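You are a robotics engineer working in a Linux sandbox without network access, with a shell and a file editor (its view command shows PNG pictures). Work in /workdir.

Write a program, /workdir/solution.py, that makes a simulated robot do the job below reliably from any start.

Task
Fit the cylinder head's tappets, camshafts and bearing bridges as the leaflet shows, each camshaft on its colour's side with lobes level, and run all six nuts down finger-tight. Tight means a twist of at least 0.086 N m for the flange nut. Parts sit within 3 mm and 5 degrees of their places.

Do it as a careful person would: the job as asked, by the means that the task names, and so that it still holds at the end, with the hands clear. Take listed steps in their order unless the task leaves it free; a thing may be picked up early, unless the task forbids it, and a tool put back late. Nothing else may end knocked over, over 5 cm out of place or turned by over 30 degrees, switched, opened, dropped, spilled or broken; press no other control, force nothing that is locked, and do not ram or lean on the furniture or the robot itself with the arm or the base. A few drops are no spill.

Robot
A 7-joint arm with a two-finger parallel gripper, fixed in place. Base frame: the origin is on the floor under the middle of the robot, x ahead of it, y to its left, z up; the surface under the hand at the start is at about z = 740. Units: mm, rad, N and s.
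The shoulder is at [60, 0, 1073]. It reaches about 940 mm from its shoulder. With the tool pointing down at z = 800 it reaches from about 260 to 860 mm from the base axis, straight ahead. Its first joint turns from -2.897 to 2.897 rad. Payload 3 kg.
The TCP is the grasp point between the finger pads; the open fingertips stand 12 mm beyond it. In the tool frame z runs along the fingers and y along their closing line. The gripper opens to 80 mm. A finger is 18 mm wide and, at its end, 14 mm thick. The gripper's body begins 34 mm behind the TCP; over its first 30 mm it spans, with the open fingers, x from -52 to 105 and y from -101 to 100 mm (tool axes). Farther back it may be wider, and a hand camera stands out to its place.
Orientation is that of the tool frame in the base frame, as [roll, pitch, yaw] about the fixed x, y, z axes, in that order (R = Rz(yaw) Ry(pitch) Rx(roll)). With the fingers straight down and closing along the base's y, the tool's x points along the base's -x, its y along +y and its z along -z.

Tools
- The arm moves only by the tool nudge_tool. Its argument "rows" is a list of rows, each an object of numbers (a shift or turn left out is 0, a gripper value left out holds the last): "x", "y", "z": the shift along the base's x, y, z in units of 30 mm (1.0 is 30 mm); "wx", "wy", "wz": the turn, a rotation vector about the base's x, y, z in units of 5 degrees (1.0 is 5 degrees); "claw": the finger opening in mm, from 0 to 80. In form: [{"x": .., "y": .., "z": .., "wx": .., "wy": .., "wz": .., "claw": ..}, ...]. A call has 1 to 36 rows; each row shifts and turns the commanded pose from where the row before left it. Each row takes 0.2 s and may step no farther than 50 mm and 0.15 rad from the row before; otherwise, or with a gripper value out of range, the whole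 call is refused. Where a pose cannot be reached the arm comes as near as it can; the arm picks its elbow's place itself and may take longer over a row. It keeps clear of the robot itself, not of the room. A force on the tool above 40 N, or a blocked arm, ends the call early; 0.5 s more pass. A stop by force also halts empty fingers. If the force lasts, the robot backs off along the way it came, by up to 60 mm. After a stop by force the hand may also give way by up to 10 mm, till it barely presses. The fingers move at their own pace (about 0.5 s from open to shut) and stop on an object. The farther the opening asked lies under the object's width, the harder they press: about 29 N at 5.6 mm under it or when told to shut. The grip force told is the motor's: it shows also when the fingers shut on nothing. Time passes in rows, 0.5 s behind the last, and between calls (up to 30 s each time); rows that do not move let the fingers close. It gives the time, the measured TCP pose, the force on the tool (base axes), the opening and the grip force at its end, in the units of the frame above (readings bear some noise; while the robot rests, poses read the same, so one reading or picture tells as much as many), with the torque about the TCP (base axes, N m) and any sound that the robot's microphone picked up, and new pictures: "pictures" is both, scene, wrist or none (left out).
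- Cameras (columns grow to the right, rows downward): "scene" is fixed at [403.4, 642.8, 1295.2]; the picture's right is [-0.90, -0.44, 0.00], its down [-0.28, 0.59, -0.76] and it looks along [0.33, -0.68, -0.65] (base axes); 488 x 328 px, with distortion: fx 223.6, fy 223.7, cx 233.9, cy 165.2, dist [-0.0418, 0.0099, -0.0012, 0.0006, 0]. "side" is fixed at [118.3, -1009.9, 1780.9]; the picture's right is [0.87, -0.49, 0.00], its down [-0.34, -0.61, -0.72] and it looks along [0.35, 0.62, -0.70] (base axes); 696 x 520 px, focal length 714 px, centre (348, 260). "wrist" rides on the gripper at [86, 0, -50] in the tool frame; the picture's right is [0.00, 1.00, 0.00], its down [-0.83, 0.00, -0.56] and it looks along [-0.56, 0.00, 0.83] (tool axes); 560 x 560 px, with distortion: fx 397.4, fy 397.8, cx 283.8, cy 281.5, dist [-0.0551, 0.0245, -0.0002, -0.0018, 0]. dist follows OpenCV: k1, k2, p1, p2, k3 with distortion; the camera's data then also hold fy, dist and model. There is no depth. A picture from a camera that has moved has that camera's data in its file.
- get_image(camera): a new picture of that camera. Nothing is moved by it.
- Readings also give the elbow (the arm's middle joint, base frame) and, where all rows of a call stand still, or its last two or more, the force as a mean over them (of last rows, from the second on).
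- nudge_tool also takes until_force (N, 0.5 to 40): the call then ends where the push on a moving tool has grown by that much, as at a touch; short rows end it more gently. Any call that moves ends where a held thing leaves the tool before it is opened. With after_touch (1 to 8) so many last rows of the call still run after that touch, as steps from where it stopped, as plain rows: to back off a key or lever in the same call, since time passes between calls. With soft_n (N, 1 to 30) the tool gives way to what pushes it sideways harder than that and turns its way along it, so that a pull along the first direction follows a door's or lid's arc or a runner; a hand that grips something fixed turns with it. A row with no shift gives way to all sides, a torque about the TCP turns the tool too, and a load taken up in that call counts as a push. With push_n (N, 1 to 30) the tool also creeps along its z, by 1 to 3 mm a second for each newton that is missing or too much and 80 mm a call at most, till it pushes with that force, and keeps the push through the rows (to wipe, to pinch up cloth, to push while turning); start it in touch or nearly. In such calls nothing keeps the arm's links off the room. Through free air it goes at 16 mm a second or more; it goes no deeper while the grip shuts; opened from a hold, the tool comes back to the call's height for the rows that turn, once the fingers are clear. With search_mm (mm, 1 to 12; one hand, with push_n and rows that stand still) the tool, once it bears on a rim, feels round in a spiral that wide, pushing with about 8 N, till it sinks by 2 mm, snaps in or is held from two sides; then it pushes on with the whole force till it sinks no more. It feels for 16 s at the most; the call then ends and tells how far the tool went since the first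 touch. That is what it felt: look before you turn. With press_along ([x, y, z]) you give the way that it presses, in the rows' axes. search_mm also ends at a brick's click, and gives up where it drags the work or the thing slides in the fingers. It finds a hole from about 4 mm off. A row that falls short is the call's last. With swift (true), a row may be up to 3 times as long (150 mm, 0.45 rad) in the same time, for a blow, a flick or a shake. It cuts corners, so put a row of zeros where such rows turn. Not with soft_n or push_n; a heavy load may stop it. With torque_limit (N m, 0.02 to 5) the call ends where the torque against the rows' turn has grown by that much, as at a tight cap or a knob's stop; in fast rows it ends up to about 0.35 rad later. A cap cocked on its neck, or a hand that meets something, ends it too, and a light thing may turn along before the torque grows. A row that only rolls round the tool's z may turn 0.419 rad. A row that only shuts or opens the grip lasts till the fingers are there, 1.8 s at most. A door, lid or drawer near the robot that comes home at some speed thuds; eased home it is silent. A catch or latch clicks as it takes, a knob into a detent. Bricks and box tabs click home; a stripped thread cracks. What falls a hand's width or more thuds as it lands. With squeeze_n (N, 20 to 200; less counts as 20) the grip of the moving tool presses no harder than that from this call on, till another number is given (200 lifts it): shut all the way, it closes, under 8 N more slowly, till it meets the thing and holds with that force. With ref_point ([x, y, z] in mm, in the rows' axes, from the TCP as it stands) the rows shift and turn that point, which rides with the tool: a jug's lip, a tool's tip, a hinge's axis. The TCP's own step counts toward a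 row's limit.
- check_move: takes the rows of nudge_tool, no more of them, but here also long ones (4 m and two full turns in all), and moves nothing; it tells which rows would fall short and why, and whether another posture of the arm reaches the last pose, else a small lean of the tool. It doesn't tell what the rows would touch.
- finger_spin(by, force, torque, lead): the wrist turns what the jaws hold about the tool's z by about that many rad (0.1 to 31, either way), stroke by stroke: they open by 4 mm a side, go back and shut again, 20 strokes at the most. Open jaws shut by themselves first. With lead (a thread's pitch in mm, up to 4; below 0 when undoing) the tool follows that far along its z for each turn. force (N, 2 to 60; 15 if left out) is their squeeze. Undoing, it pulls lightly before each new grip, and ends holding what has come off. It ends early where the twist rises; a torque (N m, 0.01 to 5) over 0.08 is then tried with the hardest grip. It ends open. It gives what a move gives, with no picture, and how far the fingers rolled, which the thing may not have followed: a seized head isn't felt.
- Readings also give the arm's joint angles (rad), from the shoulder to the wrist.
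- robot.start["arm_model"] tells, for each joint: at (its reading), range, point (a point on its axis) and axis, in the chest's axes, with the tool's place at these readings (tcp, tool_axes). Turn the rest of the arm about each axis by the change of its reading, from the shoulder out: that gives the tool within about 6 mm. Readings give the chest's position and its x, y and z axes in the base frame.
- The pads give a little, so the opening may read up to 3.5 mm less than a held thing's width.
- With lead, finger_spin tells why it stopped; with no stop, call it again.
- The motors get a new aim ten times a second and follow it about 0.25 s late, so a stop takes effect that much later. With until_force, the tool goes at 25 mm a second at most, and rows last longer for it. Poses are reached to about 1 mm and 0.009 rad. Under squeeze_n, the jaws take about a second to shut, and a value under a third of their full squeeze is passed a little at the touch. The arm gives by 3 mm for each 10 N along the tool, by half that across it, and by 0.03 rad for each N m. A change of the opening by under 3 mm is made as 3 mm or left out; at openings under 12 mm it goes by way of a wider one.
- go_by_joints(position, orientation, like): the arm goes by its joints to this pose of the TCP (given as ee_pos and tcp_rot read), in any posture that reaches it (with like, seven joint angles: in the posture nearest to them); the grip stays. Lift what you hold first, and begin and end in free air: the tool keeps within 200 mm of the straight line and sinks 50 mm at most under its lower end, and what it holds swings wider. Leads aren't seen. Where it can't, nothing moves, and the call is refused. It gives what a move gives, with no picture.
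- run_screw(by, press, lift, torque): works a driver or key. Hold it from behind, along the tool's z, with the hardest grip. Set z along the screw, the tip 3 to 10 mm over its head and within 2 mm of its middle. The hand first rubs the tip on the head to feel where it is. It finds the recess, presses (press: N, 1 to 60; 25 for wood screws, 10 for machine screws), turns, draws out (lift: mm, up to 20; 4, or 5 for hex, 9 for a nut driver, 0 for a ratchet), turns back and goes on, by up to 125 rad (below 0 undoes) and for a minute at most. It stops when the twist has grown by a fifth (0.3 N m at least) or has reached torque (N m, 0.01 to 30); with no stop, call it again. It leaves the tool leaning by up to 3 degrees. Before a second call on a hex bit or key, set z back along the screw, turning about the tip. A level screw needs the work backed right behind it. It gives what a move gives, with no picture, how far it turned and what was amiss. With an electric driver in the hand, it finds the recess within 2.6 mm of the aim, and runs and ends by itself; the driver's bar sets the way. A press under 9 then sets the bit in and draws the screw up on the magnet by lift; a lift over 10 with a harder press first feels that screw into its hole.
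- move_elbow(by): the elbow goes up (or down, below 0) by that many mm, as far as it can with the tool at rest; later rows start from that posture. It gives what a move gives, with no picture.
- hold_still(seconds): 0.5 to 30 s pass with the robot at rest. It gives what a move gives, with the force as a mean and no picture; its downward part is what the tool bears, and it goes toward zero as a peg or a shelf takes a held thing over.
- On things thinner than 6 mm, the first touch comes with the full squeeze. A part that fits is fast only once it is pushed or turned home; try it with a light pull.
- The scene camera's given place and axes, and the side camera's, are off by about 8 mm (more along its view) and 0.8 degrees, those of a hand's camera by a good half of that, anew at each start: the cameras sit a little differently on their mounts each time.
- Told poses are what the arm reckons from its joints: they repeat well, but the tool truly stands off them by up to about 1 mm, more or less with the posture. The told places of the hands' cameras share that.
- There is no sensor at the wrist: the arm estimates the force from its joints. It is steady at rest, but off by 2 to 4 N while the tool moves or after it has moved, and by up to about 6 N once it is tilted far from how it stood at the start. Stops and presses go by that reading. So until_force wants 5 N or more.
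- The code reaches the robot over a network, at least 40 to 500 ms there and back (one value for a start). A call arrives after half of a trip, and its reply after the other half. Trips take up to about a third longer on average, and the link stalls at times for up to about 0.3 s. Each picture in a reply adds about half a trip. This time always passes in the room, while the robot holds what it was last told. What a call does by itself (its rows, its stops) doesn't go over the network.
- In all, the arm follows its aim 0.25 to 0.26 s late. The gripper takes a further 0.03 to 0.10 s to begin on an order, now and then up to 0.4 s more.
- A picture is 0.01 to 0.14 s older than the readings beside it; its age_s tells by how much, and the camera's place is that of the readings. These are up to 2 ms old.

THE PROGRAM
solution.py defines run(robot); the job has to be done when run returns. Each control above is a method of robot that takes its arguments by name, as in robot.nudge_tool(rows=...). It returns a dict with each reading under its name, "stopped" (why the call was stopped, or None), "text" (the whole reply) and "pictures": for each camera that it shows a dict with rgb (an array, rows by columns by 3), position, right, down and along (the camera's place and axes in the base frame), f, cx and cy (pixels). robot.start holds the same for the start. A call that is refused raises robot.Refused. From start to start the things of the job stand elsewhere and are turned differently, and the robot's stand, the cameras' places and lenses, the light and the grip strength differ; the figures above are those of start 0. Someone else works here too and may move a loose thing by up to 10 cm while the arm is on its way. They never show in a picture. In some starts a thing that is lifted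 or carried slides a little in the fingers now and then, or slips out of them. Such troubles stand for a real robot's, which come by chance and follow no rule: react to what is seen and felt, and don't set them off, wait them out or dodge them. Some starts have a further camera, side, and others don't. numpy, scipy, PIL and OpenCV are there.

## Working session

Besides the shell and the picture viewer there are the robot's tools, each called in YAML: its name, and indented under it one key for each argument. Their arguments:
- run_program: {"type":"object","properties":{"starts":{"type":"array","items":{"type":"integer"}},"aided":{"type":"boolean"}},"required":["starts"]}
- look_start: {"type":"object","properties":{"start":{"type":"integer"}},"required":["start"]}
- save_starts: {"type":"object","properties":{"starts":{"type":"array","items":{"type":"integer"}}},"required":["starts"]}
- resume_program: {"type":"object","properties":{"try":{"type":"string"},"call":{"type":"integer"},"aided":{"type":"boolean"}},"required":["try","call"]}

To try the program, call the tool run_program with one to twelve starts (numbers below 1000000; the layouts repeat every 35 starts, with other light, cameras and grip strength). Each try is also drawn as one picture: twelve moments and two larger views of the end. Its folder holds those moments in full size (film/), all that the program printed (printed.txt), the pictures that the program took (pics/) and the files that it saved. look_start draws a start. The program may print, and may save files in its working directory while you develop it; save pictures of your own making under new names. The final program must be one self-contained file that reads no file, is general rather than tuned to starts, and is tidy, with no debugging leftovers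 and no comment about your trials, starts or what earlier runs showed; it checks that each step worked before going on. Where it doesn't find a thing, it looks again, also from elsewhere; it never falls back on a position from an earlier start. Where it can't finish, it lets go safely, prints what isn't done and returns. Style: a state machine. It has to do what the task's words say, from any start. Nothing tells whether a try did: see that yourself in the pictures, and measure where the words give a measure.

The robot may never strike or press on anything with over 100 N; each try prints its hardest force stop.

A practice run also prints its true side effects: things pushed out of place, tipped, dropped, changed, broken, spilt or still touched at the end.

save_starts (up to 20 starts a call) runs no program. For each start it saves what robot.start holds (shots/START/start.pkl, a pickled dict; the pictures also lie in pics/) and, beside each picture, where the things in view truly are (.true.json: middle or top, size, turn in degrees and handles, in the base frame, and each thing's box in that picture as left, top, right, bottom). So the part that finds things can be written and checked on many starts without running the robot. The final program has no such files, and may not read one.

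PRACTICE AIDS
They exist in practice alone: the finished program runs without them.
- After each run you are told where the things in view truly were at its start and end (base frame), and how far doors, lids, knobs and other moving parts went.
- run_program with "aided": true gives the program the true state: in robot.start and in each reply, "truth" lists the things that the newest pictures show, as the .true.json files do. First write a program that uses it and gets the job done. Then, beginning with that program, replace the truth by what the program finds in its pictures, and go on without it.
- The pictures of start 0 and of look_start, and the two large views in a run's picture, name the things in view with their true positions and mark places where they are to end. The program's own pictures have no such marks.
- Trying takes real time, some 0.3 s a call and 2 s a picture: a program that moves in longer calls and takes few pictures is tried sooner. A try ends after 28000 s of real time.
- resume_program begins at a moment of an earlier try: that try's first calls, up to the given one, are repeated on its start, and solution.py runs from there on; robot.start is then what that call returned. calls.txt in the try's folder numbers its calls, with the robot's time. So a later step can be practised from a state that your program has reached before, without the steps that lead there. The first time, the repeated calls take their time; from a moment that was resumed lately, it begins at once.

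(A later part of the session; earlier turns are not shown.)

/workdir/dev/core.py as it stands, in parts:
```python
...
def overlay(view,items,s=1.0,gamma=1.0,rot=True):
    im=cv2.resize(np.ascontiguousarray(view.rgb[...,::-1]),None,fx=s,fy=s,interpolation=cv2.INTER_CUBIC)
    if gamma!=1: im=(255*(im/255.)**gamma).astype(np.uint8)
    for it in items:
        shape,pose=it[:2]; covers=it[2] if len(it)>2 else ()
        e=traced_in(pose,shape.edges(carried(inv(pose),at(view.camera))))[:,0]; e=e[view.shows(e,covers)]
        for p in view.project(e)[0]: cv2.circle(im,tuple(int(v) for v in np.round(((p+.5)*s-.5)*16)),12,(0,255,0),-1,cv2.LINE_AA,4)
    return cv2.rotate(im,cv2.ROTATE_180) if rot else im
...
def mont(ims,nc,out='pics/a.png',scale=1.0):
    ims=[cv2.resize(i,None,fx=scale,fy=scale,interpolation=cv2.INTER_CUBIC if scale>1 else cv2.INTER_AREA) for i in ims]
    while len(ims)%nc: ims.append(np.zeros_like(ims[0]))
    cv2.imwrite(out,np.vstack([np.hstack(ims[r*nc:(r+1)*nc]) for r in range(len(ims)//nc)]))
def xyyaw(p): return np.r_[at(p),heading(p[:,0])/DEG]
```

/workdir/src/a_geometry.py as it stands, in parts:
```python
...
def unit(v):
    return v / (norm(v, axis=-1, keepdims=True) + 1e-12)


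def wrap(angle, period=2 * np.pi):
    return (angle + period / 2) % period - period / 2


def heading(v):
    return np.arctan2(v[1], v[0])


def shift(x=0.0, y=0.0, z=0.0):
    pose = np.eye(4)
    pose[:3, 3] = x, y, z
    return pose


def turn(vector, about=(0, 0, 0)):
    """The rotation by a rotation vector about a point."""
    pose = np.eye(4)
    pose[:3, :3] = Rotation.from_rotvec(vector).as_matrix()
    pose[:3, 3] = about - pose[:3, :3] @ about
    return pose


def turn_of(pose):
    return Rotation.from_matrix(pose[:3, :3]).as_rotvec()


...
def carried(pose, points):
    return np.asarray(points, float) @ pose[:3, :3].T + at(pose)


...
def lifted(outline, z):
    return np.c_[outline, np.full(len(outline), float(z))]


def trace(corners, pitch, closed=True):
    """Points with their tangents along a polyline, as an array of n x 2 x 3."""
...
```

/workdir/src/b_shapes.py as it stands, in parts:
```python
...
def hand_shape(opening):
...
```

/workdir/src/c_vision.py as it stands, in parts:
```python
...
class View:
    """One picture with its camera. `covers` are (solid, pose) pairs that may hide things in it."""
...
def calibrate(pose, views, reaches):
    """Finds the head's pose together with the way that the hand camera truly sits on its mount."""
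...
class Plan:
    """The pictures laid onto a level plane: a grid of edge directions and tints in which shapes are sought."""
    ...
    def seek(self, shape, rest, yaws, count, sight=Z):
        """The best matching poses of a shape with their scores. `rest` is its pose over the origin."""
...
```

View /workdir/pics/a.png

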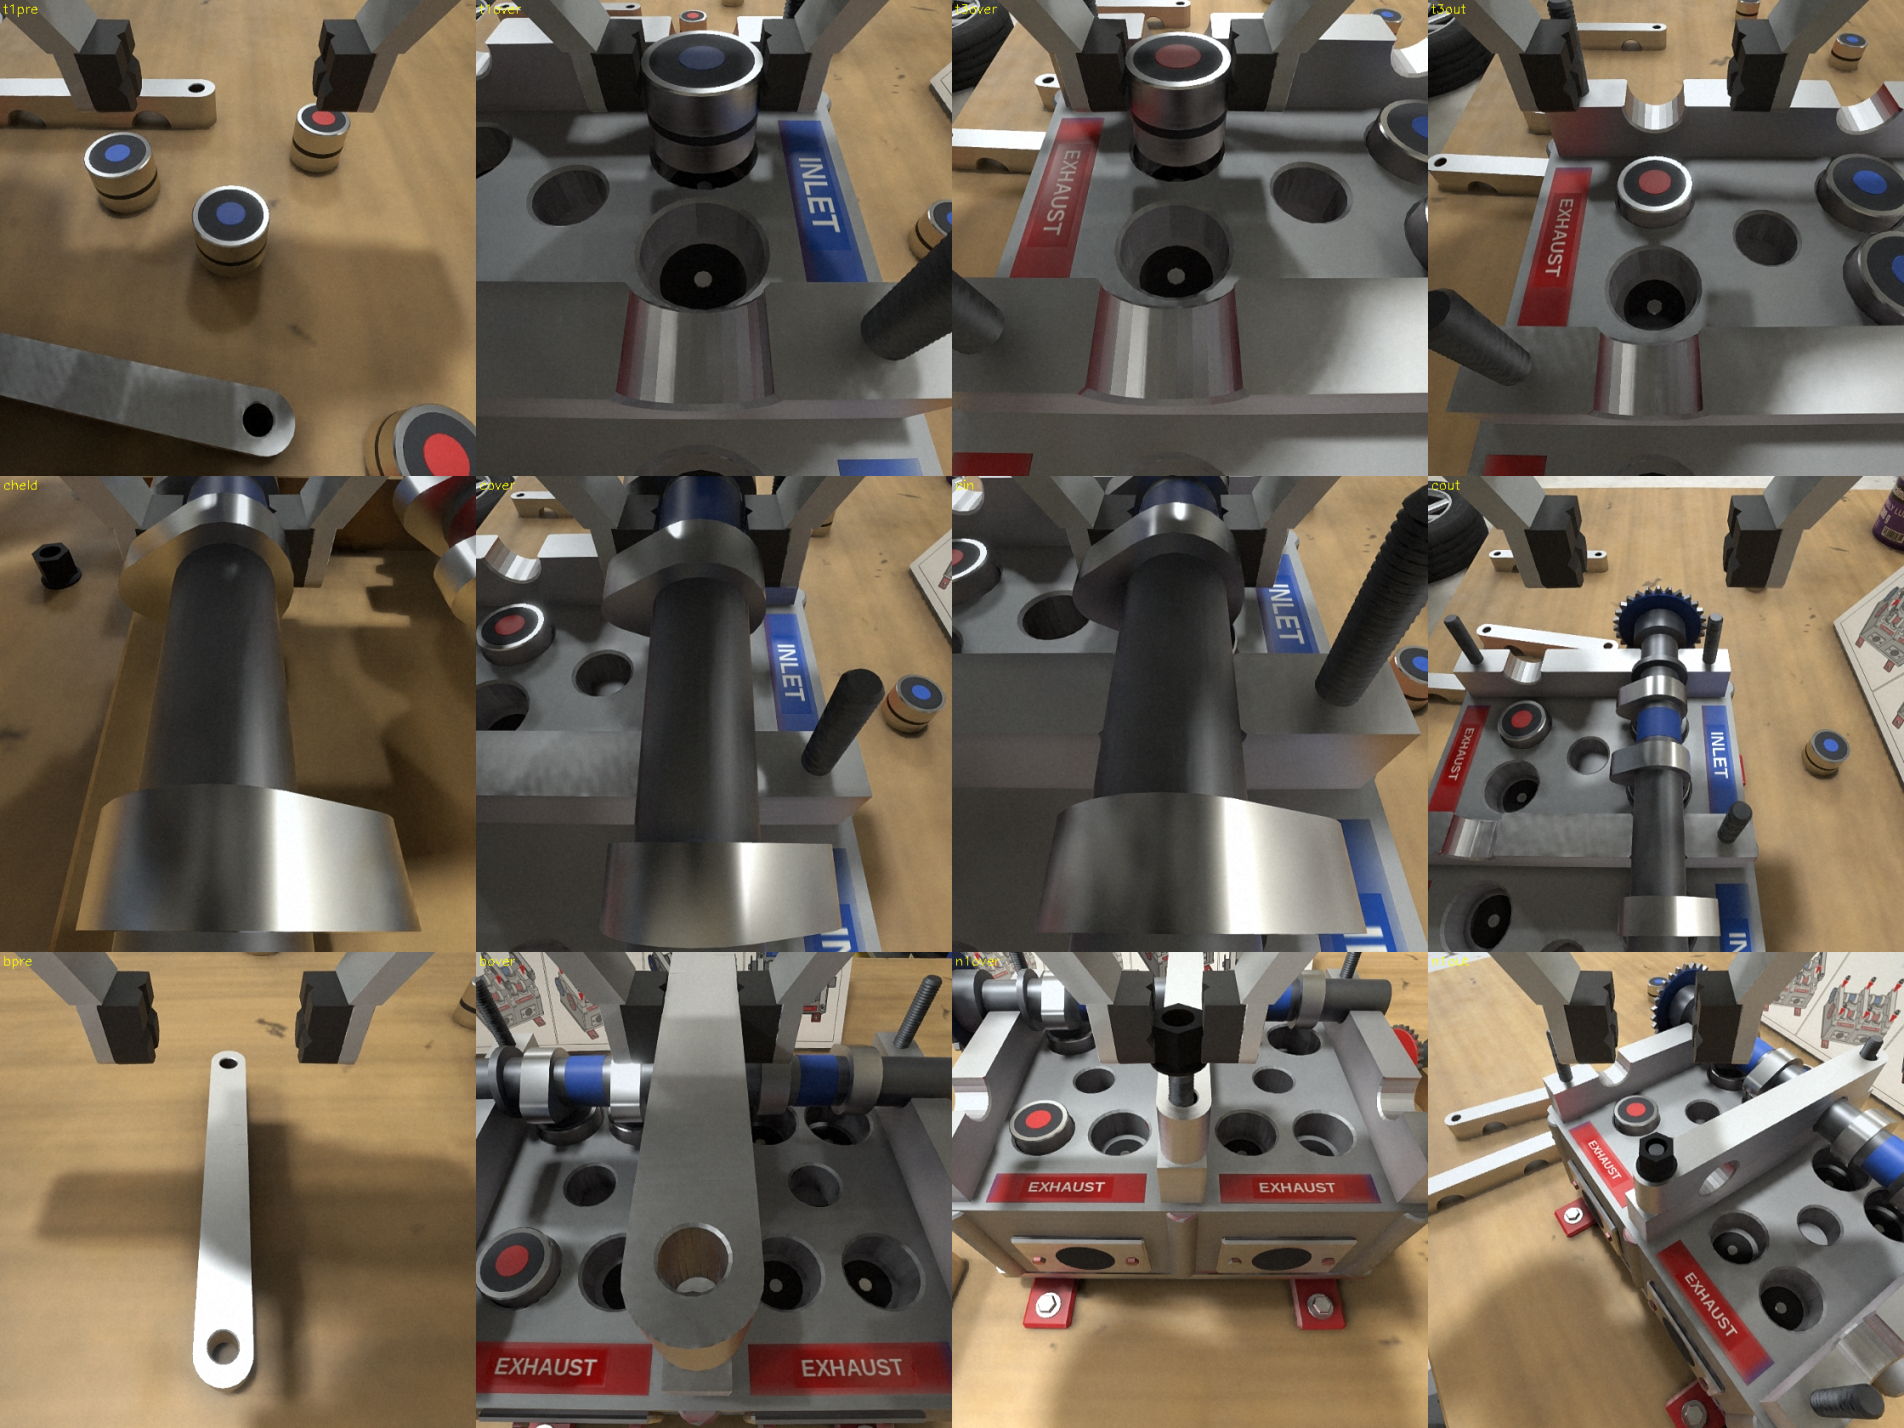

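```bash
cd /workdir; sed -i 's/>0.66/>0.61/' dev/t_lay.py; python3 dev/t_lay.py | paste - - - -
```

```text
0 511 -79 min gap 57	1 524 -84 min gap 54	2 530 -84 min gap 55	3 534 -94 min gap 53
4 493 -78 min gap 53	5 536 -84 min gap 66	6 618 -71 min gap 52	7 536 -84 min gap 50
8 535 -85 min gap 64	9 488 -89 min gap 54	10 648 -76 min gap 52	11 475 -84 min gap 64
12 556 -74 min gap 54	13 525 -79 min gap 58	14 539 -82 min gap 56	15 536 -95 min gap 54
16 538 -84 min gap 58	17 531 -68 min gap 72	18 490 -89 min gap 62	19 442 -124 min gap 53
20 483 -107 min gap 42	21 540 -83 min gap 52	22 542 -83 min gap 51	23 588 -54 min gap 51
24 535 243 min gap 84	25 526 -80 min gap 70	26 596 -80 min gap 44	27 561 -74 min gap 50
28 493 -77 min gap 69	29 536 -84 min gap 65	30 531 -67 min gap 56	31 505 -134 min gap 62
32 538 -84 min gap 56	33 505 -78 min gap 53	34 529 -79 min gap 59	
```

View /workdir/pics/a.png

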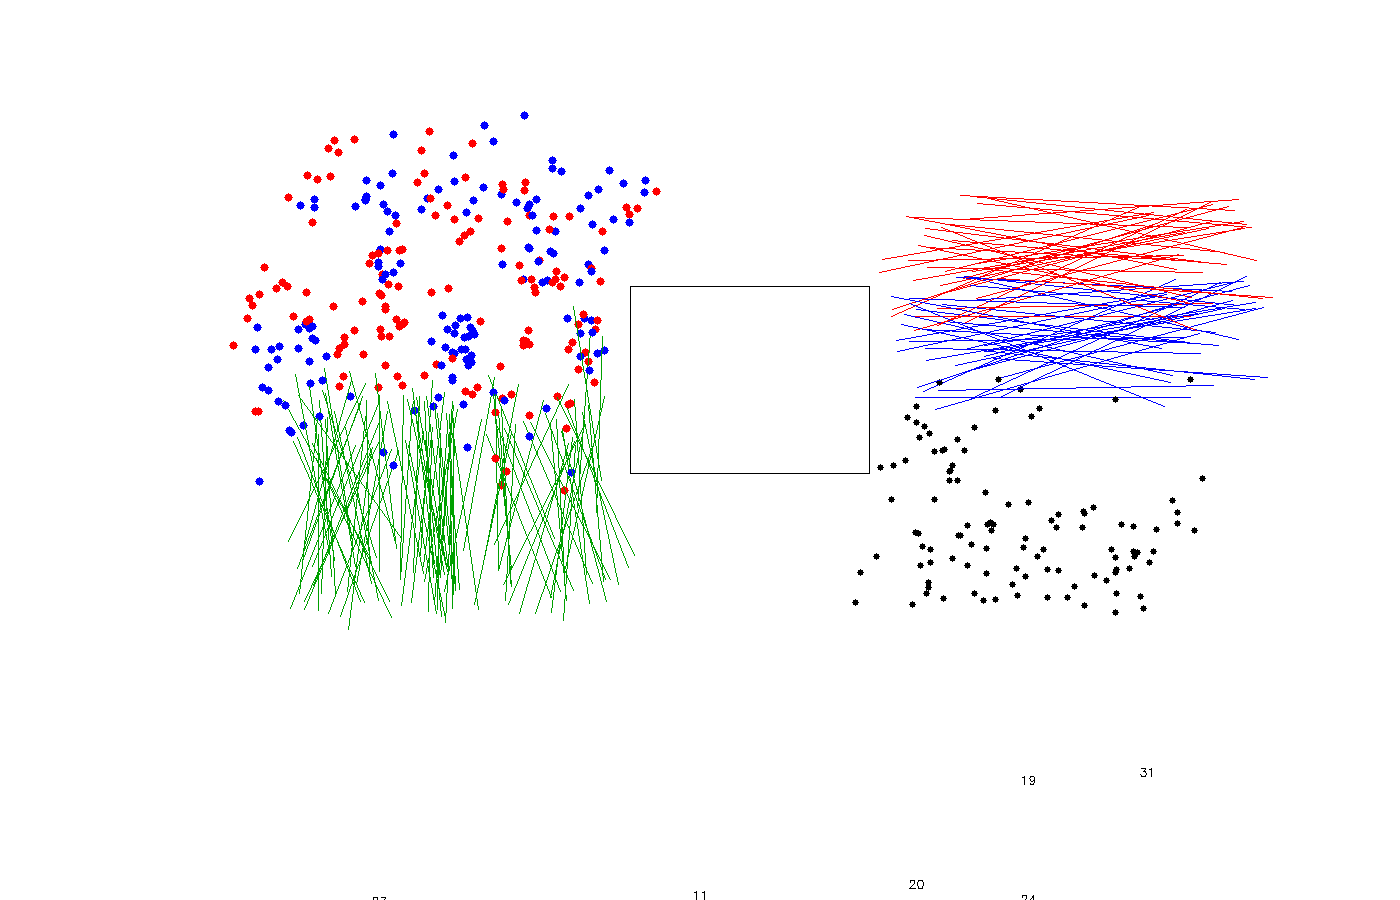

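```bash
cd /workdir/src; cat > d_arm.py <<'E'
# ---------------------------------------------------------------- the arm and the room round it

DOWN = turn(np.pi * Y)


def hand(yaw, pitch=0.0, roll=0.0):
    """The tool pointing down with its camera looking towards yaw. A positive pitch lifts the camera's side."""
    return turn(yaw * Z) @ turn(np.array([roll, pitch, 0])) @ DOWN


def attitude(pose):
    """Yaw, pitch and roll of a tool pose, as `hand` takes them."""
    upright = pose @ DOWN
    quaternion = Rotation.from_matrix(upright[:3, :3]).as_quat()
    yaw = 2 * np.arctan2(quaternion[2], quaternion[3])
    roll, pitch, _ = turn_of(turn(-yaw * Z) @ upright)
    return wrap(yaw), pitch, roll


def skin(solids, pitch):
    """Points all over the surfaces of solids."""
    points = []
    for solid in solids:
        rim = np.r_[trace(lifted(solid.outline, 0), pitch)[:, 0, :2], solid.outline[::1 + len(solid.outline) // 9]]
        layers = [lifted(rim, z) for z in np.linspace(solid.z0, solid.z1, 2 + int((solid.z1 - solid.z0) / pitch))]
        grid = np.mgrid[tuple(slice(low, high, pitch) for low, high in zip(rim.min(0), rim.max(0)))].reshape(2, -1).T
        inside = grid[np.all(grid @ solid.normals[:-2, :2].T < solid.offsets[:-2], 1)]
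        points.append(carried(solid.pose, np.concatenate(layers + [lifted(inside, solid.z0), lifted(inside, solid.z1)])))
    return np.concatenate(points)


HAND_BODY = np.r_[skin(hand_shape(0)[1][:1] + hand_shape(0)[1][2:], 7), skin(hand_shape(0)[1][1:2], 16)]


def hand_points(opening):
    return np.r_[skin(hand_shape(opening)[0], 4), HAND_BODY]


class Terrain:
    """How high things stand at each place on the bench."""

    CELL, CELLS = 2.0, 1200

    def __init__(self, placed):
        self.heights = np.full((self.CELLS,) * 2, TABLE, np.float32)
        self.grown = {0: self.heights}
        solids = [carried(pose, solid.corners) for shape, pose in placed for solid in shape.solids]
        for corners in sorted(solids, key=lambda corners: corners[:, 2].max()):
            outline = cv2.convexHull(np.ascontiguousarray(self.cells(corners)[:, ::-1]))
            cv2.fillConvexPoly(self.heights, outline, float(corners[:, 2].max()))

    def cells(self, points):
        return np.clip(np.rint(points[..., :2] / self.CELL).astype(np.int32) + self.CELLS // 2, 0, self.CELLS - 1)

    def height(self, points, berth=0):
        if berth not in self.grown:
            disc = cv2.getStructuringElement(cv2.MORPH_ELLIPSE, (2 * int(berth / self.CELL) + 1,) * 2)
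            self.grown[berth] = cv2.dilate(self.heights, disc)
        cells = self.cells(points)
        return self.grown[berth][cells[..., 0], cells[..., 1]]

    def headroom(self, points, berth):
        """How far points could sink before they come onto something that is within `berth` sideways."""
        return (points[:, 2] - self.height(points, berth)).min()

    def in_sight(self, point, eye):
        line = point + np.linspace(0, 1, 150)[1:, None] * (eye - point)
        return self.headroom(line[norm(line - point, axis=1) > 22], 2) > 0


class Arm:
    """Moves the tool between poses and keeps the pose last asked for."""

    LONGEST, SHORTEST = 714, 222

    def __init__(self, robot):
        self.robot, self.reply = robot, robot.start
        self.shoulder = (np.array(robot.start['chest position'])
                         + np.array(robot.start['arm_model']['point'][0]) @ np.array(robot.start['chest axes']))
        self.aim = self.measured()

    def measured(self):
        rotation = Rotation.from_euler('xyz', self.reply['tcp_rot'])
        return shift(*self.reply['ee_pos']) @ turn(rotation.as_rotvec())

    @property
    def opening(self):
        return self.reply['gripper_width']

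    def twist(self, pose):
        """How far the last joint is from the middle of its range at a pose."""
        return wrap(attitude(pose)[0] - heading(at(pose) - self.shoulder) - 45 * DEG)

    def stretch(self, pose):
        """The distance from the shoulder to the wrist at a pose."""
        flange = at(pose) - 207 * pose[:3, 2] - self.shoulder
        along = flange @ pose[:3, 2]
        return np.hypot(along, norm(flange - along * pose[:3, 2]) - 88)

    def strain(self, pose):
        """0 at an easy pose, growing towards the arm's limits, and infinite beyond them."""
        stretch, twist = self.stretch(pose), abs(self.twist(pose))
        if not self.SHORTEST < stretch < self.LONGEST or twist > 148 * DEG:
            return np.inf
        return (max(0, stretch - self.LONGEST + 25) / 25 + max(0, self.SHORTEST + 60 - stretch) / 60
                + max(0, twist / DEG - 120) / 28)

    @staticmethod
    def rows(start, poses, stride, swing):
        rows = []
        for pose in poses:
            way, rotation = at(pose) - at(start), turn_of(pose @ inv(start))
            count = int(max(norm(way) / stride, norm(rotation) / swing)) + 1
            steps = np.r_[way / 30, rotation / (5 * DEG)] / count
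            rows += [dict(zip(('x', 'y', 'z', 'wx', 'wy', 'wz'), map(float, steps))) for _ in range(count)]
            start = pose
        return rows

    def reaches(self, poses):
        """Asks the robot whether it can go through these poses."""
        poses = poses[::-(1 + len(poses) // 30)][::-1]
        return not self.robot.check_move(rows=self.rows(self.aim, poses, 4000, 1.5)).get('would fall short')

    def follow(self, poses, stride=45, claw=None, **options):
        """Goes through poses by rows of at most `stride`. Returns whether it came to the last one."""
        rows = self.rows(self.aim, poses, stride, 0.145)
        if claw is not None:
            rows[0]['claw'] = float(claw)
        self.aim = poses[-1]
        for first in range(0, len(rows), 36):
            self.reply = self.robot.nudge_tool(rows=rows[first:first + 36], **options)
            if self.reply['stopped']:
                break
        there = self.measured()
        if self.reply['stopped'] or norm(at(there) - at(self.aim)) > 4 or norm(turn_of(there @ inv(self.aim))) > 0.03:
            self.aim = there
            return False
        return True

    def rise(self, height, stride=30, **options):
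        return self.follow([shift(z=height) @ self.aim], stride, **options)

    def grip(self, opening):
        self.reply = self.robot.nudge_tool(rows=[{'claw': float(opening)}])
        return self.opening

    def spin(self, **options):
        self.reply = self.robot.finger_spin(**options)
        self.aim = self.measured()

    def route(self, goal, terrain, points):
        """A way to a goal on which `points` (in the tool's frame) keep clear of the terrain, or None."""
        def spread(pose):
            out = at(pose) - self.shoulder
            return np.array([norm(out[:2]), heading(out), at(pose)[2], self.twist(pose), *attitude(pose)[1:]])

        def gathered(radius, bearing, z, twist, pitch, roll):
            position = self.shoulder + radius * np.array([np.cos(bearing), np.sin(bearing), 0])
            return shift(*position[:2], z) @ hand(twist + bearing + 45 * DEG, pitch, roll)

        first, last = spread(self.aim), spread(goal)
        change = np.abs(last - first)
        length = norm(at(goal) - at(self.aim)) + 120 * (change[1] + change[3:].sum())
        shares = np.linspace(0, 1, 3 + int(length / 10))[:, None]
        ways = []
        for inward in (0, 70, 150):
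            way = first + shares * (last - first)
            way[:, 0] -= inward * np.sin(np.pi * shares[:, 0])
            berths = np.where(np.minimum(shares, 1 - shares)[:, 0] * length < 15, 4, 14)
            way[:, 2] += [max(0, 12 - terrain.headroom(carried(gathered(*stop), points), berth))
                          for stop, berth in zip(way, berths)]
            slopes = 1.2 * length * np.abs(shares - shares.T)
            way[:, 2] = (ndimage.maximum_filter1d(way[:, 2], 3) - slopes).max(1)
            poses = [gathered(*stop) for stop in way]
            if all(self.SHORTEST - 15 < self.stretch(pose) < self.LONGEST + 4 for pose in poses):
                ways.append((way[:, 2].max() + inward, inward, poses))
                if way[:, 2].max() < max(first[2], last[2]) + 60:
                    break
        return self.thinned(min(ways)[2] + [goal]) if ways else None

    def thinned(self, poses):
        """Leaves out the poses that lie on the straight way between their neighbours."""
        track = np.array([np.r_[at(pose), 100 * pose[:3, 0], 100 * pose[:3, 2]] for pose in [self.aim] + poses])
        kept, start = [], 0
        for end in range(2, len(track)):
            chord, between = track[end] - track[start], track[start + 1:end] - track[start]
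            aside = between - np.clip(between @ chord / (chord @ chord + 1e-9), 0, 1)[:, None] * chord
            if norm(aside, axis=1).max() > 3:
                start = end - 1
                kept.append(poses[start - 1])
        return kept + poses[-1:]


E
cat > ../dev/collect.py <<'E'
import pickle
def run(robot):
    np.set_printoptions(precision=2, suppress=True, linewidth=200)
    arm = Arm(robot); log = []
    best = []
    for name, pic in robot.start['pictures'].items():
        best += Plan([View(pic, 80 if name == 'wrist' else None)], (200, 0, DECK), 750, 4).seek(HEAD, shift(z=DECK), np.arange(0, 360, 6) * DEG, 1)
    head = max(best, key=lambda b: b[0])[1]
    terrain = Terrain([(HEAD, head)]); pts = hand_points(80)
    def eye_pose(target, dist, yaw, pitch):
        T = hand(yaw, pitch); cam = T @ MOUNT
        d = unit(cam[:3, 2] - 0.06 * cam[:3, 1])
        return shift(*(target - dist * d - at(cam))) @ T
    def shoot(T, tag):
        way = arm.route(T, terrain, pts)
        if way is None: print(tag, 'no route'); return
        ok = arm.reaches(way)
        r = arm.follow(way) if ok else None
        print(tag, at(T), np.array(attitude(T)) / DEG, 'reach', ok, r, len(way), 'q', arm.reply['joint angles'], 'twist', round(arm.twist(T), 2), 'stretch', round(arm.stretch(T)), 't', arm.reply['time'], arm.reply['stopped'])
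        pic = robot.get_image(camera='wrist')['pictures']['wrist']
        log.append(dict(tag=tag, pic=pic, w=arm.opening))
    az = heading(at(head) - arm.shoulder)
    for psi, pitch in ((180, 30), (135, 10), (90, 34), (0, 12), (-60, 30)):
        for p in (pitch, pitch - 10, pitch - 20, pitch + 10):
            T = eye_pose(at(head), 315, az + psi * DEG, p * DEG)
            if arm.strain(T) < 1.5: shoot(T, 'cal'); break
    for u, v in ((300, 80), (260, -130), (100, 270), (-120, 270), (-260, 110), (-320, -100)):
        target = carried(head, [u, v, -90]); az = heading(target - arm.shoulder); c = []
        for psi in range(-90, 191, 20):
            for pitch in (10, 18, 26, 34):
                T = eye_pose(target, 430, az + psi * DEG, pitch * DEG)
                if carried(T, pts)[:, 2].min() > 1045:
                    c.append((arm.strain(T) + abs(pitch - 32) / 12 + abs(arm.twist(T) - arm.twist(arm.aim)) * 0.5, psi, pitch, T))
        if c and min(c)[0] < 100: shoot(min(c)[3], 'survey')
    pickle.dump(dict(head=head, log=log), open('log.pkl', 'wb'))
E
cd /workdir; cat src/[a-d]_*.py dev/collect.py > solution.py
```

```text
(no output)
```

run_program:
  starts: [0,10,19,31]

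```text
start 0: the program ran to its end; ended at 46 s after 33 calls; force stops 0; side effects: none; picture: runs/008_start0/film.png
truly, at the start (base frame, mm): blue inlet camshaft middle [601.0, -407.0, 781.0], turned -78.0 degrees; wide bucket tappet middle [521.0, 308.0, 753.0], turned -87.0 degrees; wide bucket tappet middle [619.0, 159.0, 753.0], turned -91.0 degrees; wide bucket tappet middle [665.0, 240.0, 753.0], turned -89.0 degrees; wide bucket tappet middle [703.0, 45.0, 753.0], turned -86.0 degrees; red exhaust camshaft middle [674.0, -393.0, 781.0], turned -78.0 degrees; narrow bucket tappet middle [611.0, 221.0, 753.0], turned -95.0 degrees; narrow bucket tappet middle [653.0, 79.0, 753.0], turned -75.0 degrees; narrow bucket tappet middle [617.0, 302.0, 753.0], turned -92.0 degrees; narrow bucket tappet middle [721.0, 177.0, 753.0], turned -94.0 degrees; bearing bridge middle [492.0, 245.0, 751.0], turned -75.0 degrees; bearing bridge middle [439.0, 183.0, 751.0], turned -94.0 degrees; bearing bridge middle [492.0, 110.0, 751.0], turned -68.0 degrees; flange nut middle [378.0, -260.0, 746.0], turned -85.0 degrees; flange nut middle [520.0, -257.0, 746.0], turned -87.0 degrees; flange nut middle [460.0, -312.0, 746.0], turned -55.0 degrees
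truly, at the end (base frame, mm): blue inlet camshaft middle [601.0, -407.0, 781.0], turned -78.0 degrees; wide bucket tappet middle [521.0, 308.0, 753.0], turned -87.0 degrees; wide bucket tappet middle [619.0, 159.0, 753.0], turned -91.0 degrees; wide bucket tappet middle [665.0, 240.0, 753.0], turned -89.0 degrees; wide bucket tappet middle [703.0, 45.0, 753.0], turned -86.0 degrees; red exhaust camshaft middle [674.0, -393.0, 781.0], turned -78.0 degrees; narrow bucket tappet middle [611.0, 221.0, 753.0], turned -95.0 degrees; narrow bucket tappet middle [653.0, 79.0, 753.0], turned -75.0 degrees; narrow bucket tappet middle [617.0, 302.0, 753.0], turned -92.0 degrees; narrow bucket tappet middle [721.0, 177.0, 753.0], turned -94.0 degrees; bearing bridge middle [492.0, 245.0, 751.0], turned -75.0 degrees; bearing bridge middle [439.0, 183.0, 751.0], turned -94.0 degrees; bearing bridge middle [492.0, 110.0, 751.0], turned -68.0 degrees; flange nut middle [378.0, -260.0, 746.0], turned -85.0 degrees; flange nut middle [520.0, -257.0, 746.0], turned -87.0 degrees; flange nut middle [460.0, -312.0, 746.0], turned -55.0 degrees
cal [ 517.76  -89.36 1067.83] [168.95  30.     0.  ] reach True True 7 q [0.654, -0.63, -0.901, 2.648, -0.949, 0.543, -2.48] twist 2.36 stretch 315 t 17.0 None
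cal [ 581.86 -127.5  1069.51] [123.95  10.    -0.  ] reach True True 3 q [0.817, -0.161, -0.998, 2.204, -0.323, 0.927, -2.161] twist 1.62 stretch 464 t 19.1 None
cal [ 573.67  -38.27 1064.13] [78.95 34.    0.  ] reach True True 3 q [0.791, 0.017, -0.682, 2.1, -0.578, 1.281, -1.023] twist 0.67 stretch 486 t 21.3 None
cal [ 534.98  -92.72 1070.61] [-11.05  12.     0.  ] reach True True 4 q [0.597, -0.089, -0.771, 2.11, -0.059, 1.307, 0.052] twist -0.79 stretch 492 t 25.1 None
cal [ 576.64 -140.64 1067.83] [-71.05  30.    -0.  ] reach True True 3 q [0.45, 0.288, -0.953, 1.822, 0.569, 1.592, 0.595] twist -1.76 stretch 554 t 27.8 None
survey [ 603.99 -453.58 1088.95] [-124.37   34.      0.  ] reach True True 3 q [-0.33, 0.798, -0.902, 1.134, 1.112, 1.765, 1.07] twist -2.26 stretch 670 t 30.5 None
survey [ 404.71 -419.55 1088.95] [-113.91   34.     -0.  ] reach True True 2 q [-0.038, 0.403, -1.185, 1.765, 0.75, 1.719, 0.63] twist -1.89 stretch 562 t 32.5 None
survey [ 825.42 -130.99 1088.95] [95.61 34.    0.  ] reach True True 8 q [0.213, 0.775, -0.438, 1.038, -0.295, 1.271, -1.689] twist 1.05 stretch 690 t 39.7 None
survey [ 807.18   84.59 1088.95] [111.63  34.    -0.  ] reach True True 2 q [0.503, 0.644, -0.382, 1.232, -0.387, 1.213, -1.621] twist 1.05 stretch 667 t 41.4 None
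survey [ 633.55  217.27 1088.95] [124.83  34.    -0.  ] reach True True 2 q [0.778, 0.162, -0.283, 1.895, -0.623, 1.105, -1.384] twist 1.03 stretch 539 t 43.4 None
survey [ 411.25  266.25 1088.95] [138.91  34.     0.  ] reach True True 3 q [0.991, -0.339, -0.12, 2.435, -0.703, 1.166, -1.216] twist 0.99 stretch 390 t 45.6 None

start 10: the program ran to its end; ended at 46 s after 33 calls; force stops 0; side effects: none; picture: runs/008_start10/film.png
truly, at the start (base frame, mm): blue inlet camshaft middle [797.0, 132.0, 781.0], turned -45.0 degrees; wide bucket tappet middle [491.0, 686.0, 753.0], turned -47.0 degrees; wide bucket tappet middle [441.0, 495.0, 753.0], turned -44.0 degrees; wide bucket tappet middle [543.0, 725.0, 753.0], turned -37.0 degrees; wide bucket tappet middle [585.0, 592.0, 753.0], turned -56.0 degrees; red exhaust camshaft middle [850.0, 184.0, 781.0], turned -45.0 degrees; narrow bucket tappet middle [443.0, 632.0, 753.0], turned -35.0 degrees; narrow bucket tappet middle [524.0, 476.0, 753.0], turned -54.0 degrees; narrow bucket tappet middle [376.0, 621.0, 753.0], turned -66.0 degrees; narrow bucket tappet middle [552.0, 520.0, 753.0], turned -76.0 degrees; bearing bridge middle [299.0, 514.0, 751.0], turned -44.0 degrees; bearing bridge middle [323.0, 447.0, 751.0], turned -46.0 degrees; bearing bridge middle [442.0, 378.0, 751.0], turned -58.0 degrees; flange nut middle [664.0, 46.0, 746.0], turned -14.0 degrees; flange nut middle [714.0, -20.0, 746.0], turned -47.0 degrees; flange nut middle [803.0, -45.0, 746.0], turned -61.0 degrees
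truly, at the end (base frame, mm): blue inlet camshaft middle [797.0, 132.0, 781.0], turned -45.0 degrees; wide bucket tappet middle [491.0, 686.0, 753.0], turned -47.0 degrees; wide bucket tappet middle [441.0, 495.0, 753.0], turned -44.0 degrees; wide bucket tappet middle [543.0, 725.0, 753.0], turned -37.0 degrees; wide bucket tappet middle [585.0, 592.0, 753.0], turned -56.0 degrees; red exhaust camshaft middle [850.0, 184.0, 781.0], turned -45.0 degrees; narrow bucket tappet middle [443.0, 632.0, 753.0], turned -35.0 degrees; narrow bucket tappet middle [524.0, 476.0, 753.0], turned -54.0 degrees; narrow bucket tappet middle [376.0, 621.0, 753.0], turned -66.0 degrees; narrow bucket tappet middle [552.0, 520.0, 753.0], turned -76.0 degrees; bearing bridge middle [299.0, 514.0, 751.0], turned -44.0 degrees; bearing bridge middle [323.0, 447.0, 751.0], turned -46.0 degrees; bearing bridge middle [442.0, 378.0, 751.0], turned -58.0 degrees; flange nut middle [664.0, 46.0, 746.0], turned -14.0 degrees; flange nut middle [714.0, -20.0, 746.0], turned -47.0 degrees; flange nut middle [803.0, -45.0, 746.0], turned -61.0 degrees
cal [ 571.84  322.   1067.83] [-147.83   30.     -0.  ] reach True True 8 q [0.771, -0.009, -0.209, 2.29, 0.007, 0.339, -3.15] twist 2.36 stretch 444 t 18.1 None
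cal [ 644.67  338.1  1069.51] [167.17  10.    -0.  ] reach True True 3 q [0.813, 0.337, -0.298, 1.676, -0.021, 1.019, -2.367] twist 1.61 stretch 593 t 20.2 None
cal [ 577.6   397.52 1064.13] [122.17  34.     0.  ] reach True True 3 q [1.15, 0.438, -0.412, 1.576, -0.429, 1.311, -1.227] twist 0.69 stretch 611 t 22.3 None
cal [ 586.7   331.34 1070.61] [32.17 12.    0.  ] reach True True 4 q [1.054, 0.424, -0.599, 1.539, 0.213, 1.463, -0.134] twist -0.79 stretch 619 t 25.8 None
cal [ 649.86  324.95 1067.83] [-27.83  30.    -0.  ] reach True True 3 q [0.717, 0.731, -0.567, 1.087, 0.712, 1.819, 0.719] twist -1.77 stretch 682 t 28.4 None
survey [ 832.07  244.38 1088.95] [143.91  34.    -0.  ] reach True True 8 q [0.616, 0.74, -0.349, 1.11, -0.307, 1.018, -1.998] twist 1.42 stretch 682 t 34.2 None
survey [ 667.35  121.73 1088.95] [136.55  34.     0.  ] reach True True 2 q [0.752, 0.087, -0.463, 2.035, -0.663, 0.827, -1.679] twist 1.4 stretch 503 t 36.1 None
survey [ 802.03  455.84 1088.95] [-159.21   34.     -0.  ] reach True True 4 q [0.553, 0.846, 0.028, 0.956, -0.19, 0.766, -2.841] twist 2.17 stretch 698 t 38.9 None
survey [ 645.89  588.96 1088.95] [-145.66   34.     -0.  ] reach True True 2 q [0.764, 0.649, 0.052, 1.29, -0.251, 0.634, -2.78] twist 2.17 stretch 659 t 40.8 None
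survey [ 442.3   554.59 1088.95] [-135.58   34.     -0.  ] reach True True 2 q [0.819, 0.154, 0.152, 2.042, -0.339, 0.382, -2.676] twist 2.16 stretch 506 t 43.3 None
survey [ 264.95  431.89 1088.95] [-126.79   34.     -0.  ] reach True True 2 q [1.019, -0.428, 0.113, 2.686, -0.213, 0.305, -2.754] twist 2.16 stretch 323 t 45.7 None

start 19: the program ran to its end; ended at 49 s after 33 calls; force stops 0; side effects: none; picture: runs/008_start19/film.png
truly, at the start (base frame, mm): blue inlet camshaft middle [467.0, -38.0, 781.0], turned -80.0 degrees; wide bucket tappet middle [382.0, 665.0, 753.0], turned -80.0 degrees; wide bucket tappet middle [484.0, 509.0, 753.0], turned -94.0 degrees; wide bucket tappet middle [608.0, 515.0, 753.0], turned -69.0 degrees; wide bucket tappet middle [548.0, 447.0, 753.0], turned -122.0 degrees; red exhaust camshaft middle [540.0, -26.0, 781.0], turned -80.0 degrees; narrow bucket tappet middle [345.0, 467.0, 753.0], turned -94.0 degrees; narrow bucket tappet middle [398.0, 477.0, 753.0], turned -84.0 degrees; narrow bucket tappet middle [502.0, 701.0, 753.0], turned -64.0 degrees; narrow bucket tappet middle [513.0, 566.0, 753.0], turned -65.0 degrees; bearing bridge middle [334.0, 583.0, 751.0], turned -90.0 degrees; bearing bridge middle [334.0, 530.0, 751.0], turned -83.0 degrees; bearing bridge middle [392.0, 397.0, 751.0], turned -94.0 degrees; flange nut middle [289.0, 96.0, 746.0], turned -74.0 degrees; flange nut middle [297.0, 30.0, 746.0], turned -76.0 degrees; flange nut middle [295.0, -103.0, 746.0], turned -113.0 degrees
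truly, at the end (base frame, mm): blue inlet camshaft middle [467.0, -38.0, 781.0], turned -80.0 degrees; wide bucket tappet middle [382.0, 665.0, 753.0], turned -80.0 degrees; wide bucket tappet middle [484.0, 509.0, 753.0], turned -94.0 degrees; wide bucket tappet middle [608.0, 515.0, 753.0], turned -69.0 degrees; wide bucket tappet middle [548.0, 447.0, 753.0], turned -122.0 degrees; red exhaust camshaft middle [540.0, -26.0, 781.0], turned -80.0 degrees; narrow bucket tappet middle [345.0, 467.0, 753.0], turned -94.0 degrees; narrow bucket tappet middle [398.0, 477.0, 753.0], turned -84.0 degrees; narrow bucket tappet middle [502.0, 701.0, 753.0], turned -64.0 degrees; narrow bucket tappet middle [513.0, 566.0, 753.0], turned -65.0 degrees; bearing bridge middle [334.0, 583.0, 751.0], turned -90.0 degrees; bearing bridge middle [334.0, 530.0, 751.0], turned -83.0 degrees; bearing bridge middle [392.0, 397.0, 751.0], turned -94.0 degrees; flange nut middle [289.0, 96.0, 746.0], turned -74.0 degrees; flange nut middle [297.0, 30.0, 746.0], turned -76.0 degrees; flange nut middle [295.0, -103.0, 746.0], turned -113.0 degrees
cal [ 392.64  224.77 1067.83] [-145.96   30.     -0.  ] reach True True 9 q [0.942, -0.717, -0.428, 2.876, -0.579, 0.457, -2.735] twist 2.36 stretch 257 t 18.5 None
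cal [ 464.91  243.24 1069.51] [169.04  10.     0.  ] reach True True 3 q [0.895, -0.3, -0.307, 2.417, -0.267, 0.902, -2.194] twist 1.62 stretch 406 t 21.2 None
cal [ 395.93  300.43 1064.13] [124.04  34.    -0.  ] reach True True 3 q [0.834, -0.171, 0.103, 2.304, -0.564, 1.276, -0.988] twist 0.65 stretch 431 t 23.8 None
cal [ 407.19  234.59 1070.61] [34.04 12.   -0.  ] reach True True 4 q [0.67, -0.262, -0.07, 2.32, -0.019, 1.293, 0.021] twist -0.79 stretch 435 t 27.9 None
cal [ 470.53  230.27 1067.83] [-25.96  30.    -0.  ] reach True True 3 q [0.52, -0.016, -0.162, 2.08, 0.372, 1.461, 0.705] twist -1.75 stretch 496 t 31.1 None
survey [ 525.9  -115.43 1088.95] [-76.34  34.    -0.  ] reach True True 4 q [0.094, -0.01, -0.524, 2.033, 0.452, 1.517, 0.791] twist -1.87 stretch 507 t 34.6 None
survey [ 320.38  -74.18 1088.95] [-72.38  34.    -0.  ] reach True True 1 q [-0.021, -0.707, -0.471, 2.618, 0.164, 1.546, 0.895] twist -1.77 stretch 346 t 37.0 None
survey [ 736.86   93.65 1088.95] [-56.81  34.    -0.  ] reach True True 4 q [0.166, 0.71, -0.314, 1.019, 0.67, 1.819, 0.918] twist -1.91 stretch 689 t 41.5 None
survey [ 733.7   311.7  1088.95] [-59.97  34.    -0.  ] reach True True 2 q [0.415, 0.806, -0.269, 0.881, 0.752, 1.665, 1.253] twist -2.27 stretch 702 t 44.1 None
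survey [ 589.03  463.85 1088.95] [-43.27  34.     0.  ] reach True True 2 q [0.682, 0.595, -0.176, 1.218, 0.663, 1.543, 1.192] twist -2.26 stretch 666 t 46.4 None
survey [ 397.04  563.72 1088.95] [-5.35 34.    0.  ] reach True True 2 q [0.916, 0.559, -0.049, 1.237, 0.497, 1.696, 0.934] twist -1.91 stretch 665 t 48.9 None

start 31: the program ran to its end; ended at 51 s after 33 calls; force stops 0; side effects: none; picture: runs/008_start31/film.png
truly, at the start (base frame, mm): blue inlet camshaft middle [496.0, 29.0, 781.0], turned -95.0 degrees; wide bucket tappet middle [471.0, 758.0, 753.0], turned -96.0 degrees; wide bucket tappet middle [434.0, 610.0, 753.0], turned -104.0 degrees; wide bucket tappet middle [625.0, 624.0, 753.0], turned -95.0 degrees; wide bucket tappet middle [613.0, 534.0, 753.0], turned -70.0 degrees; red exhaust camshaft middle [570.0, 23.0, 781.0], turned -95.0 degrees; narrow bucket tappet middle [525.0, 564.0, 753.0], turned -77.0 degrees; narrow bucket tappet middle [480.0, 505.0, 753.0], turned -97.0 degrees; narrow bucket tappet middle [527.0, 700.0, 753.0], turned -103.0 degrees; narrow bucket tappet middle [500.0, 644.0, 753.0], turned -61.0 degrees; bearing bridge middle [347.0, 752.0, 751.0], turned -79.0 degrees; bearing bridge middle [347.0, 685.0, 751.0], turned -83.0 degrees; bearing bridge middle [325.0, 493.0, 751.0], turned -69.0 degrees; flange nut middle [421.0, 128.0, 746.0], turned -71.0 degrees; flange nut middle [268.0, 105.0, 746.0], turned -63.0 degrees; flange nut middle [259.0, 22.0, 746.0], turned -102.0 degrees
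truly, at the end (base frame, mm): blue inlet camshaft middle [496.0, 29.0, 781.0], turned -95.0 degrees; wide bucket tappet middle [471.0, 758.0, 753.0], turned -96.0 degrees; wide bucket tappet middle [434.0, 610.0, 753.0], turned -104.0 degrees; wide bucket tappet middle [625.0, 624.0, 753.0], turned -95.0 degrees; wide bucket tappet middle [613.0, 534.0, 753.0], turned -70.0 degrees; red exhaust camshaft middle [570.0, 23.0, 781.0], turned -95.0 degrees; narrow bucket tappet middle [525.0, 564.0, 753.0], turned -77.0 degrees; narrow bucket tappet middle [480.0, 505.0, 753.0], turned -97.0 degrees; narrow bucket tappet middle [527.0, 700.0, 753.0], turned -103.0 degrees; narrow bucket tappet middle [500.0, 644.0, 753.0], turned -61.0 degrees; bearing bridge middle [347.0, 752.0, 751.0], turned -79.0 degrees; bearing bridge middle [347.0, 685.0, 751.0], turned -83.0 degrees; bearing bridge middle [325.0, 493.0, 751.0], turned -69.0 degrees; flange nut middle [421.0, 128.0, 746.0], turned -71.0 degrees; flange nut middle [268.0, 105.0, 746.0], turned -63.0 degrees; flange nut middle [259.0, 22.0, 746.0], turned -102.0 degrees
cal [ 390.11  330.14 1067.83] [-135.02   30.     -0.  ] reach True True 9 q [1.211, -0.466, -0.476, 2.695, -0.49, 0.374, -2.794] twist 2.36 stretch 315 t 19.0 None
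cal [ 457.56  361.99 1069.51] [179.98  10.    -0.  ] reach True True 3 q [1.148, -0.093, -0.372, 2.204, -0.19, 0.908, -2.257] twist 1.62 stretch 465 t 21.5 None
cal [ 378.98  405.05 1064.13] [134.98  34.     0.  ] reach True True 3 q [1.204, 0.01, -0.11, 2.096, -0.588, 1.283, -1.019] twist 0.67 stretch 487 t 24.0 None
cal [ 402.53  342.54 1070.61] [44.98 12.    0.  ] reach True True 4 q [1.009, -0.068, -0.216, 2.108, -0.016, 1.309, 0.014] twist -0.79 stretch 493 t 27.9 None
cal [ 465.54  350.31 1067.83] [-15.02  30.    -0.  ] reach True True 3 q [0.969, 0.19, -0.428, 1.831, 0.445, 1.532, 0.693] twist -1.76 stretch 555 t 31.0 None
survey [ 533.58    2.53 1088.95] [-62.03  34.    -0.  ] reach True True 4 q [0.545, -0.035, -0.719, 2.051, 0.435, 1.511, 0.796] twist -1.87 stretch 502 t 34.4 None
survey [ 338.51   53.32 1088.95] [-46.31  34.     0.  ] reach True True 2 q [0.545, -0.693, -0.55, 2.588, 0.143, 1.524, 0.941] twist -1.78 stretch 354 t 36.6 None
survey [ 705.18  247.62 1095.02] [-47.5  26.    0. ] reach True True 3 q [0.56, 0.679, -0.517, 1.082, 0.679, 1.73, 0.941] twist -1.98 stretch 681 t 39.9 None
survey [ 635.33  518.36 1088.95] [147.32  34.     0.  ] reach True True 9 q [0.929, 0.728, -0.106, 1.04, -0.532, 1.314, -1.604] twist 1.05 stretch 688 t 46.5 None
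survey [ 467.68  641.92 1088.95] [162.79  34.     0.  ] reach True True 2 q [1.143, 0.66, -0.005, 1.145, -0.611, 1.306, -1.546] twist 1.05 stretch 675 t 48.6 None
survey [ 254.68  683.21 1088.95] [178.97  34.    -0.  ] reach True True 2 q [1.363, 0.459, 0.087, 1.457, -0.675, 1.227, -1.45] twist 1.05 stretch 628 t 50.7 None
```

```bash
cd /workdir; cat > dev/t_cal.py <<'E'
from core import *
import glob
def load(run):
    d=pickle.load(open(run+'/log.pkl','rb')); V=[View(e['pic'],e['w']) for e in d['log']]; cal=[v for v,e in zip(V,d['log']) if e['tag']=='cal']
    t=time.time()
    r=Plan(cal,at(d['head']),200,2).seek(HEAD,shift(z=DECK),heading(d['head'][:,0])+np.arange(-8,9,2)*DEG,1)
    head,C=calibrate(r[0][1],cal,[10,8,8,6,5,4,3,3,2,2,1.5,1.5])
    for v in V: v.camera=v.told@C
    q=fit(HEAD,head,cal,np.zeros(6),[2])[1]
    print(run,round(r[0][0],2),xyyaw(head),at(C),turn_of(C)*1000,round(q,2),round(time.time()-t,1))
    return head,C,V,cal
if __name__=='__main__':
    ims=[]
    for run in sorted(glob.glob('runs/008_*')):
        head,C,V,cal=load(run)
        print([ (at(fit(HEAD,head,[v],[1,1,0,0,0,0],[2,2])[0])-at(head))[:2] for v in cal])
        ims+=[overlay(V[2],[(HEAD,head)])]+[overlay(v,[]) for v in V[5:]][:6]
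    mont(ims,7,scale=0.5)
E
python3 dev/t_cal.py
```

```text
runs/008_start0 1.07 [ 574.61 -100.2   840.45  -89.56] [-0.32  0.88  6.04] [7.46 8.24 0.24] 0.69 1.0
[array([-0.15, -0.02]), array([ 0.08, -0.06]), array([-0.04,  0.06]), array([ 0.1 , -0.13]), array([-0.03,  0.19])]
runs/008_start10 0.94 [619.33 336.61 838.92 -44.3 ] [-4.12 -5.84 -4.84] [-10.35  10.02 -19.21] 0.64 1.0
[array([ 0.25, -0.16]), array([0.05, 0.1 ]), array([-0.35,  0.04]), array([ 0.23, -0.18]), array([-0.16,  0.07])]
runs/008_start19 0.86 [425.29 250.33 839.99 -90.37] [ 0.74  2.59 -7.35] [-5.7  -6.21  7.06] 0.58 1.0
[array([ 0.06, -0.14]), array([ 0.05, -0.1 ]), array([0.09, 0.21]), array([0.03, 0.11]), array([-0.28, -0.04])]
runs/008_start31 0.95 [424.77 350.92 839.24 -89.06] [-3.73  2.94 13.6 ] [  4.67   4.48 -19.7 ] 0.61 1.0
[array([0.12, 0.01]), array([ 0.12, -0.07]), array([ 0.03, -0.2 ]), array([-0.01,  0.06]), array([-0.16,  0.09])]
```

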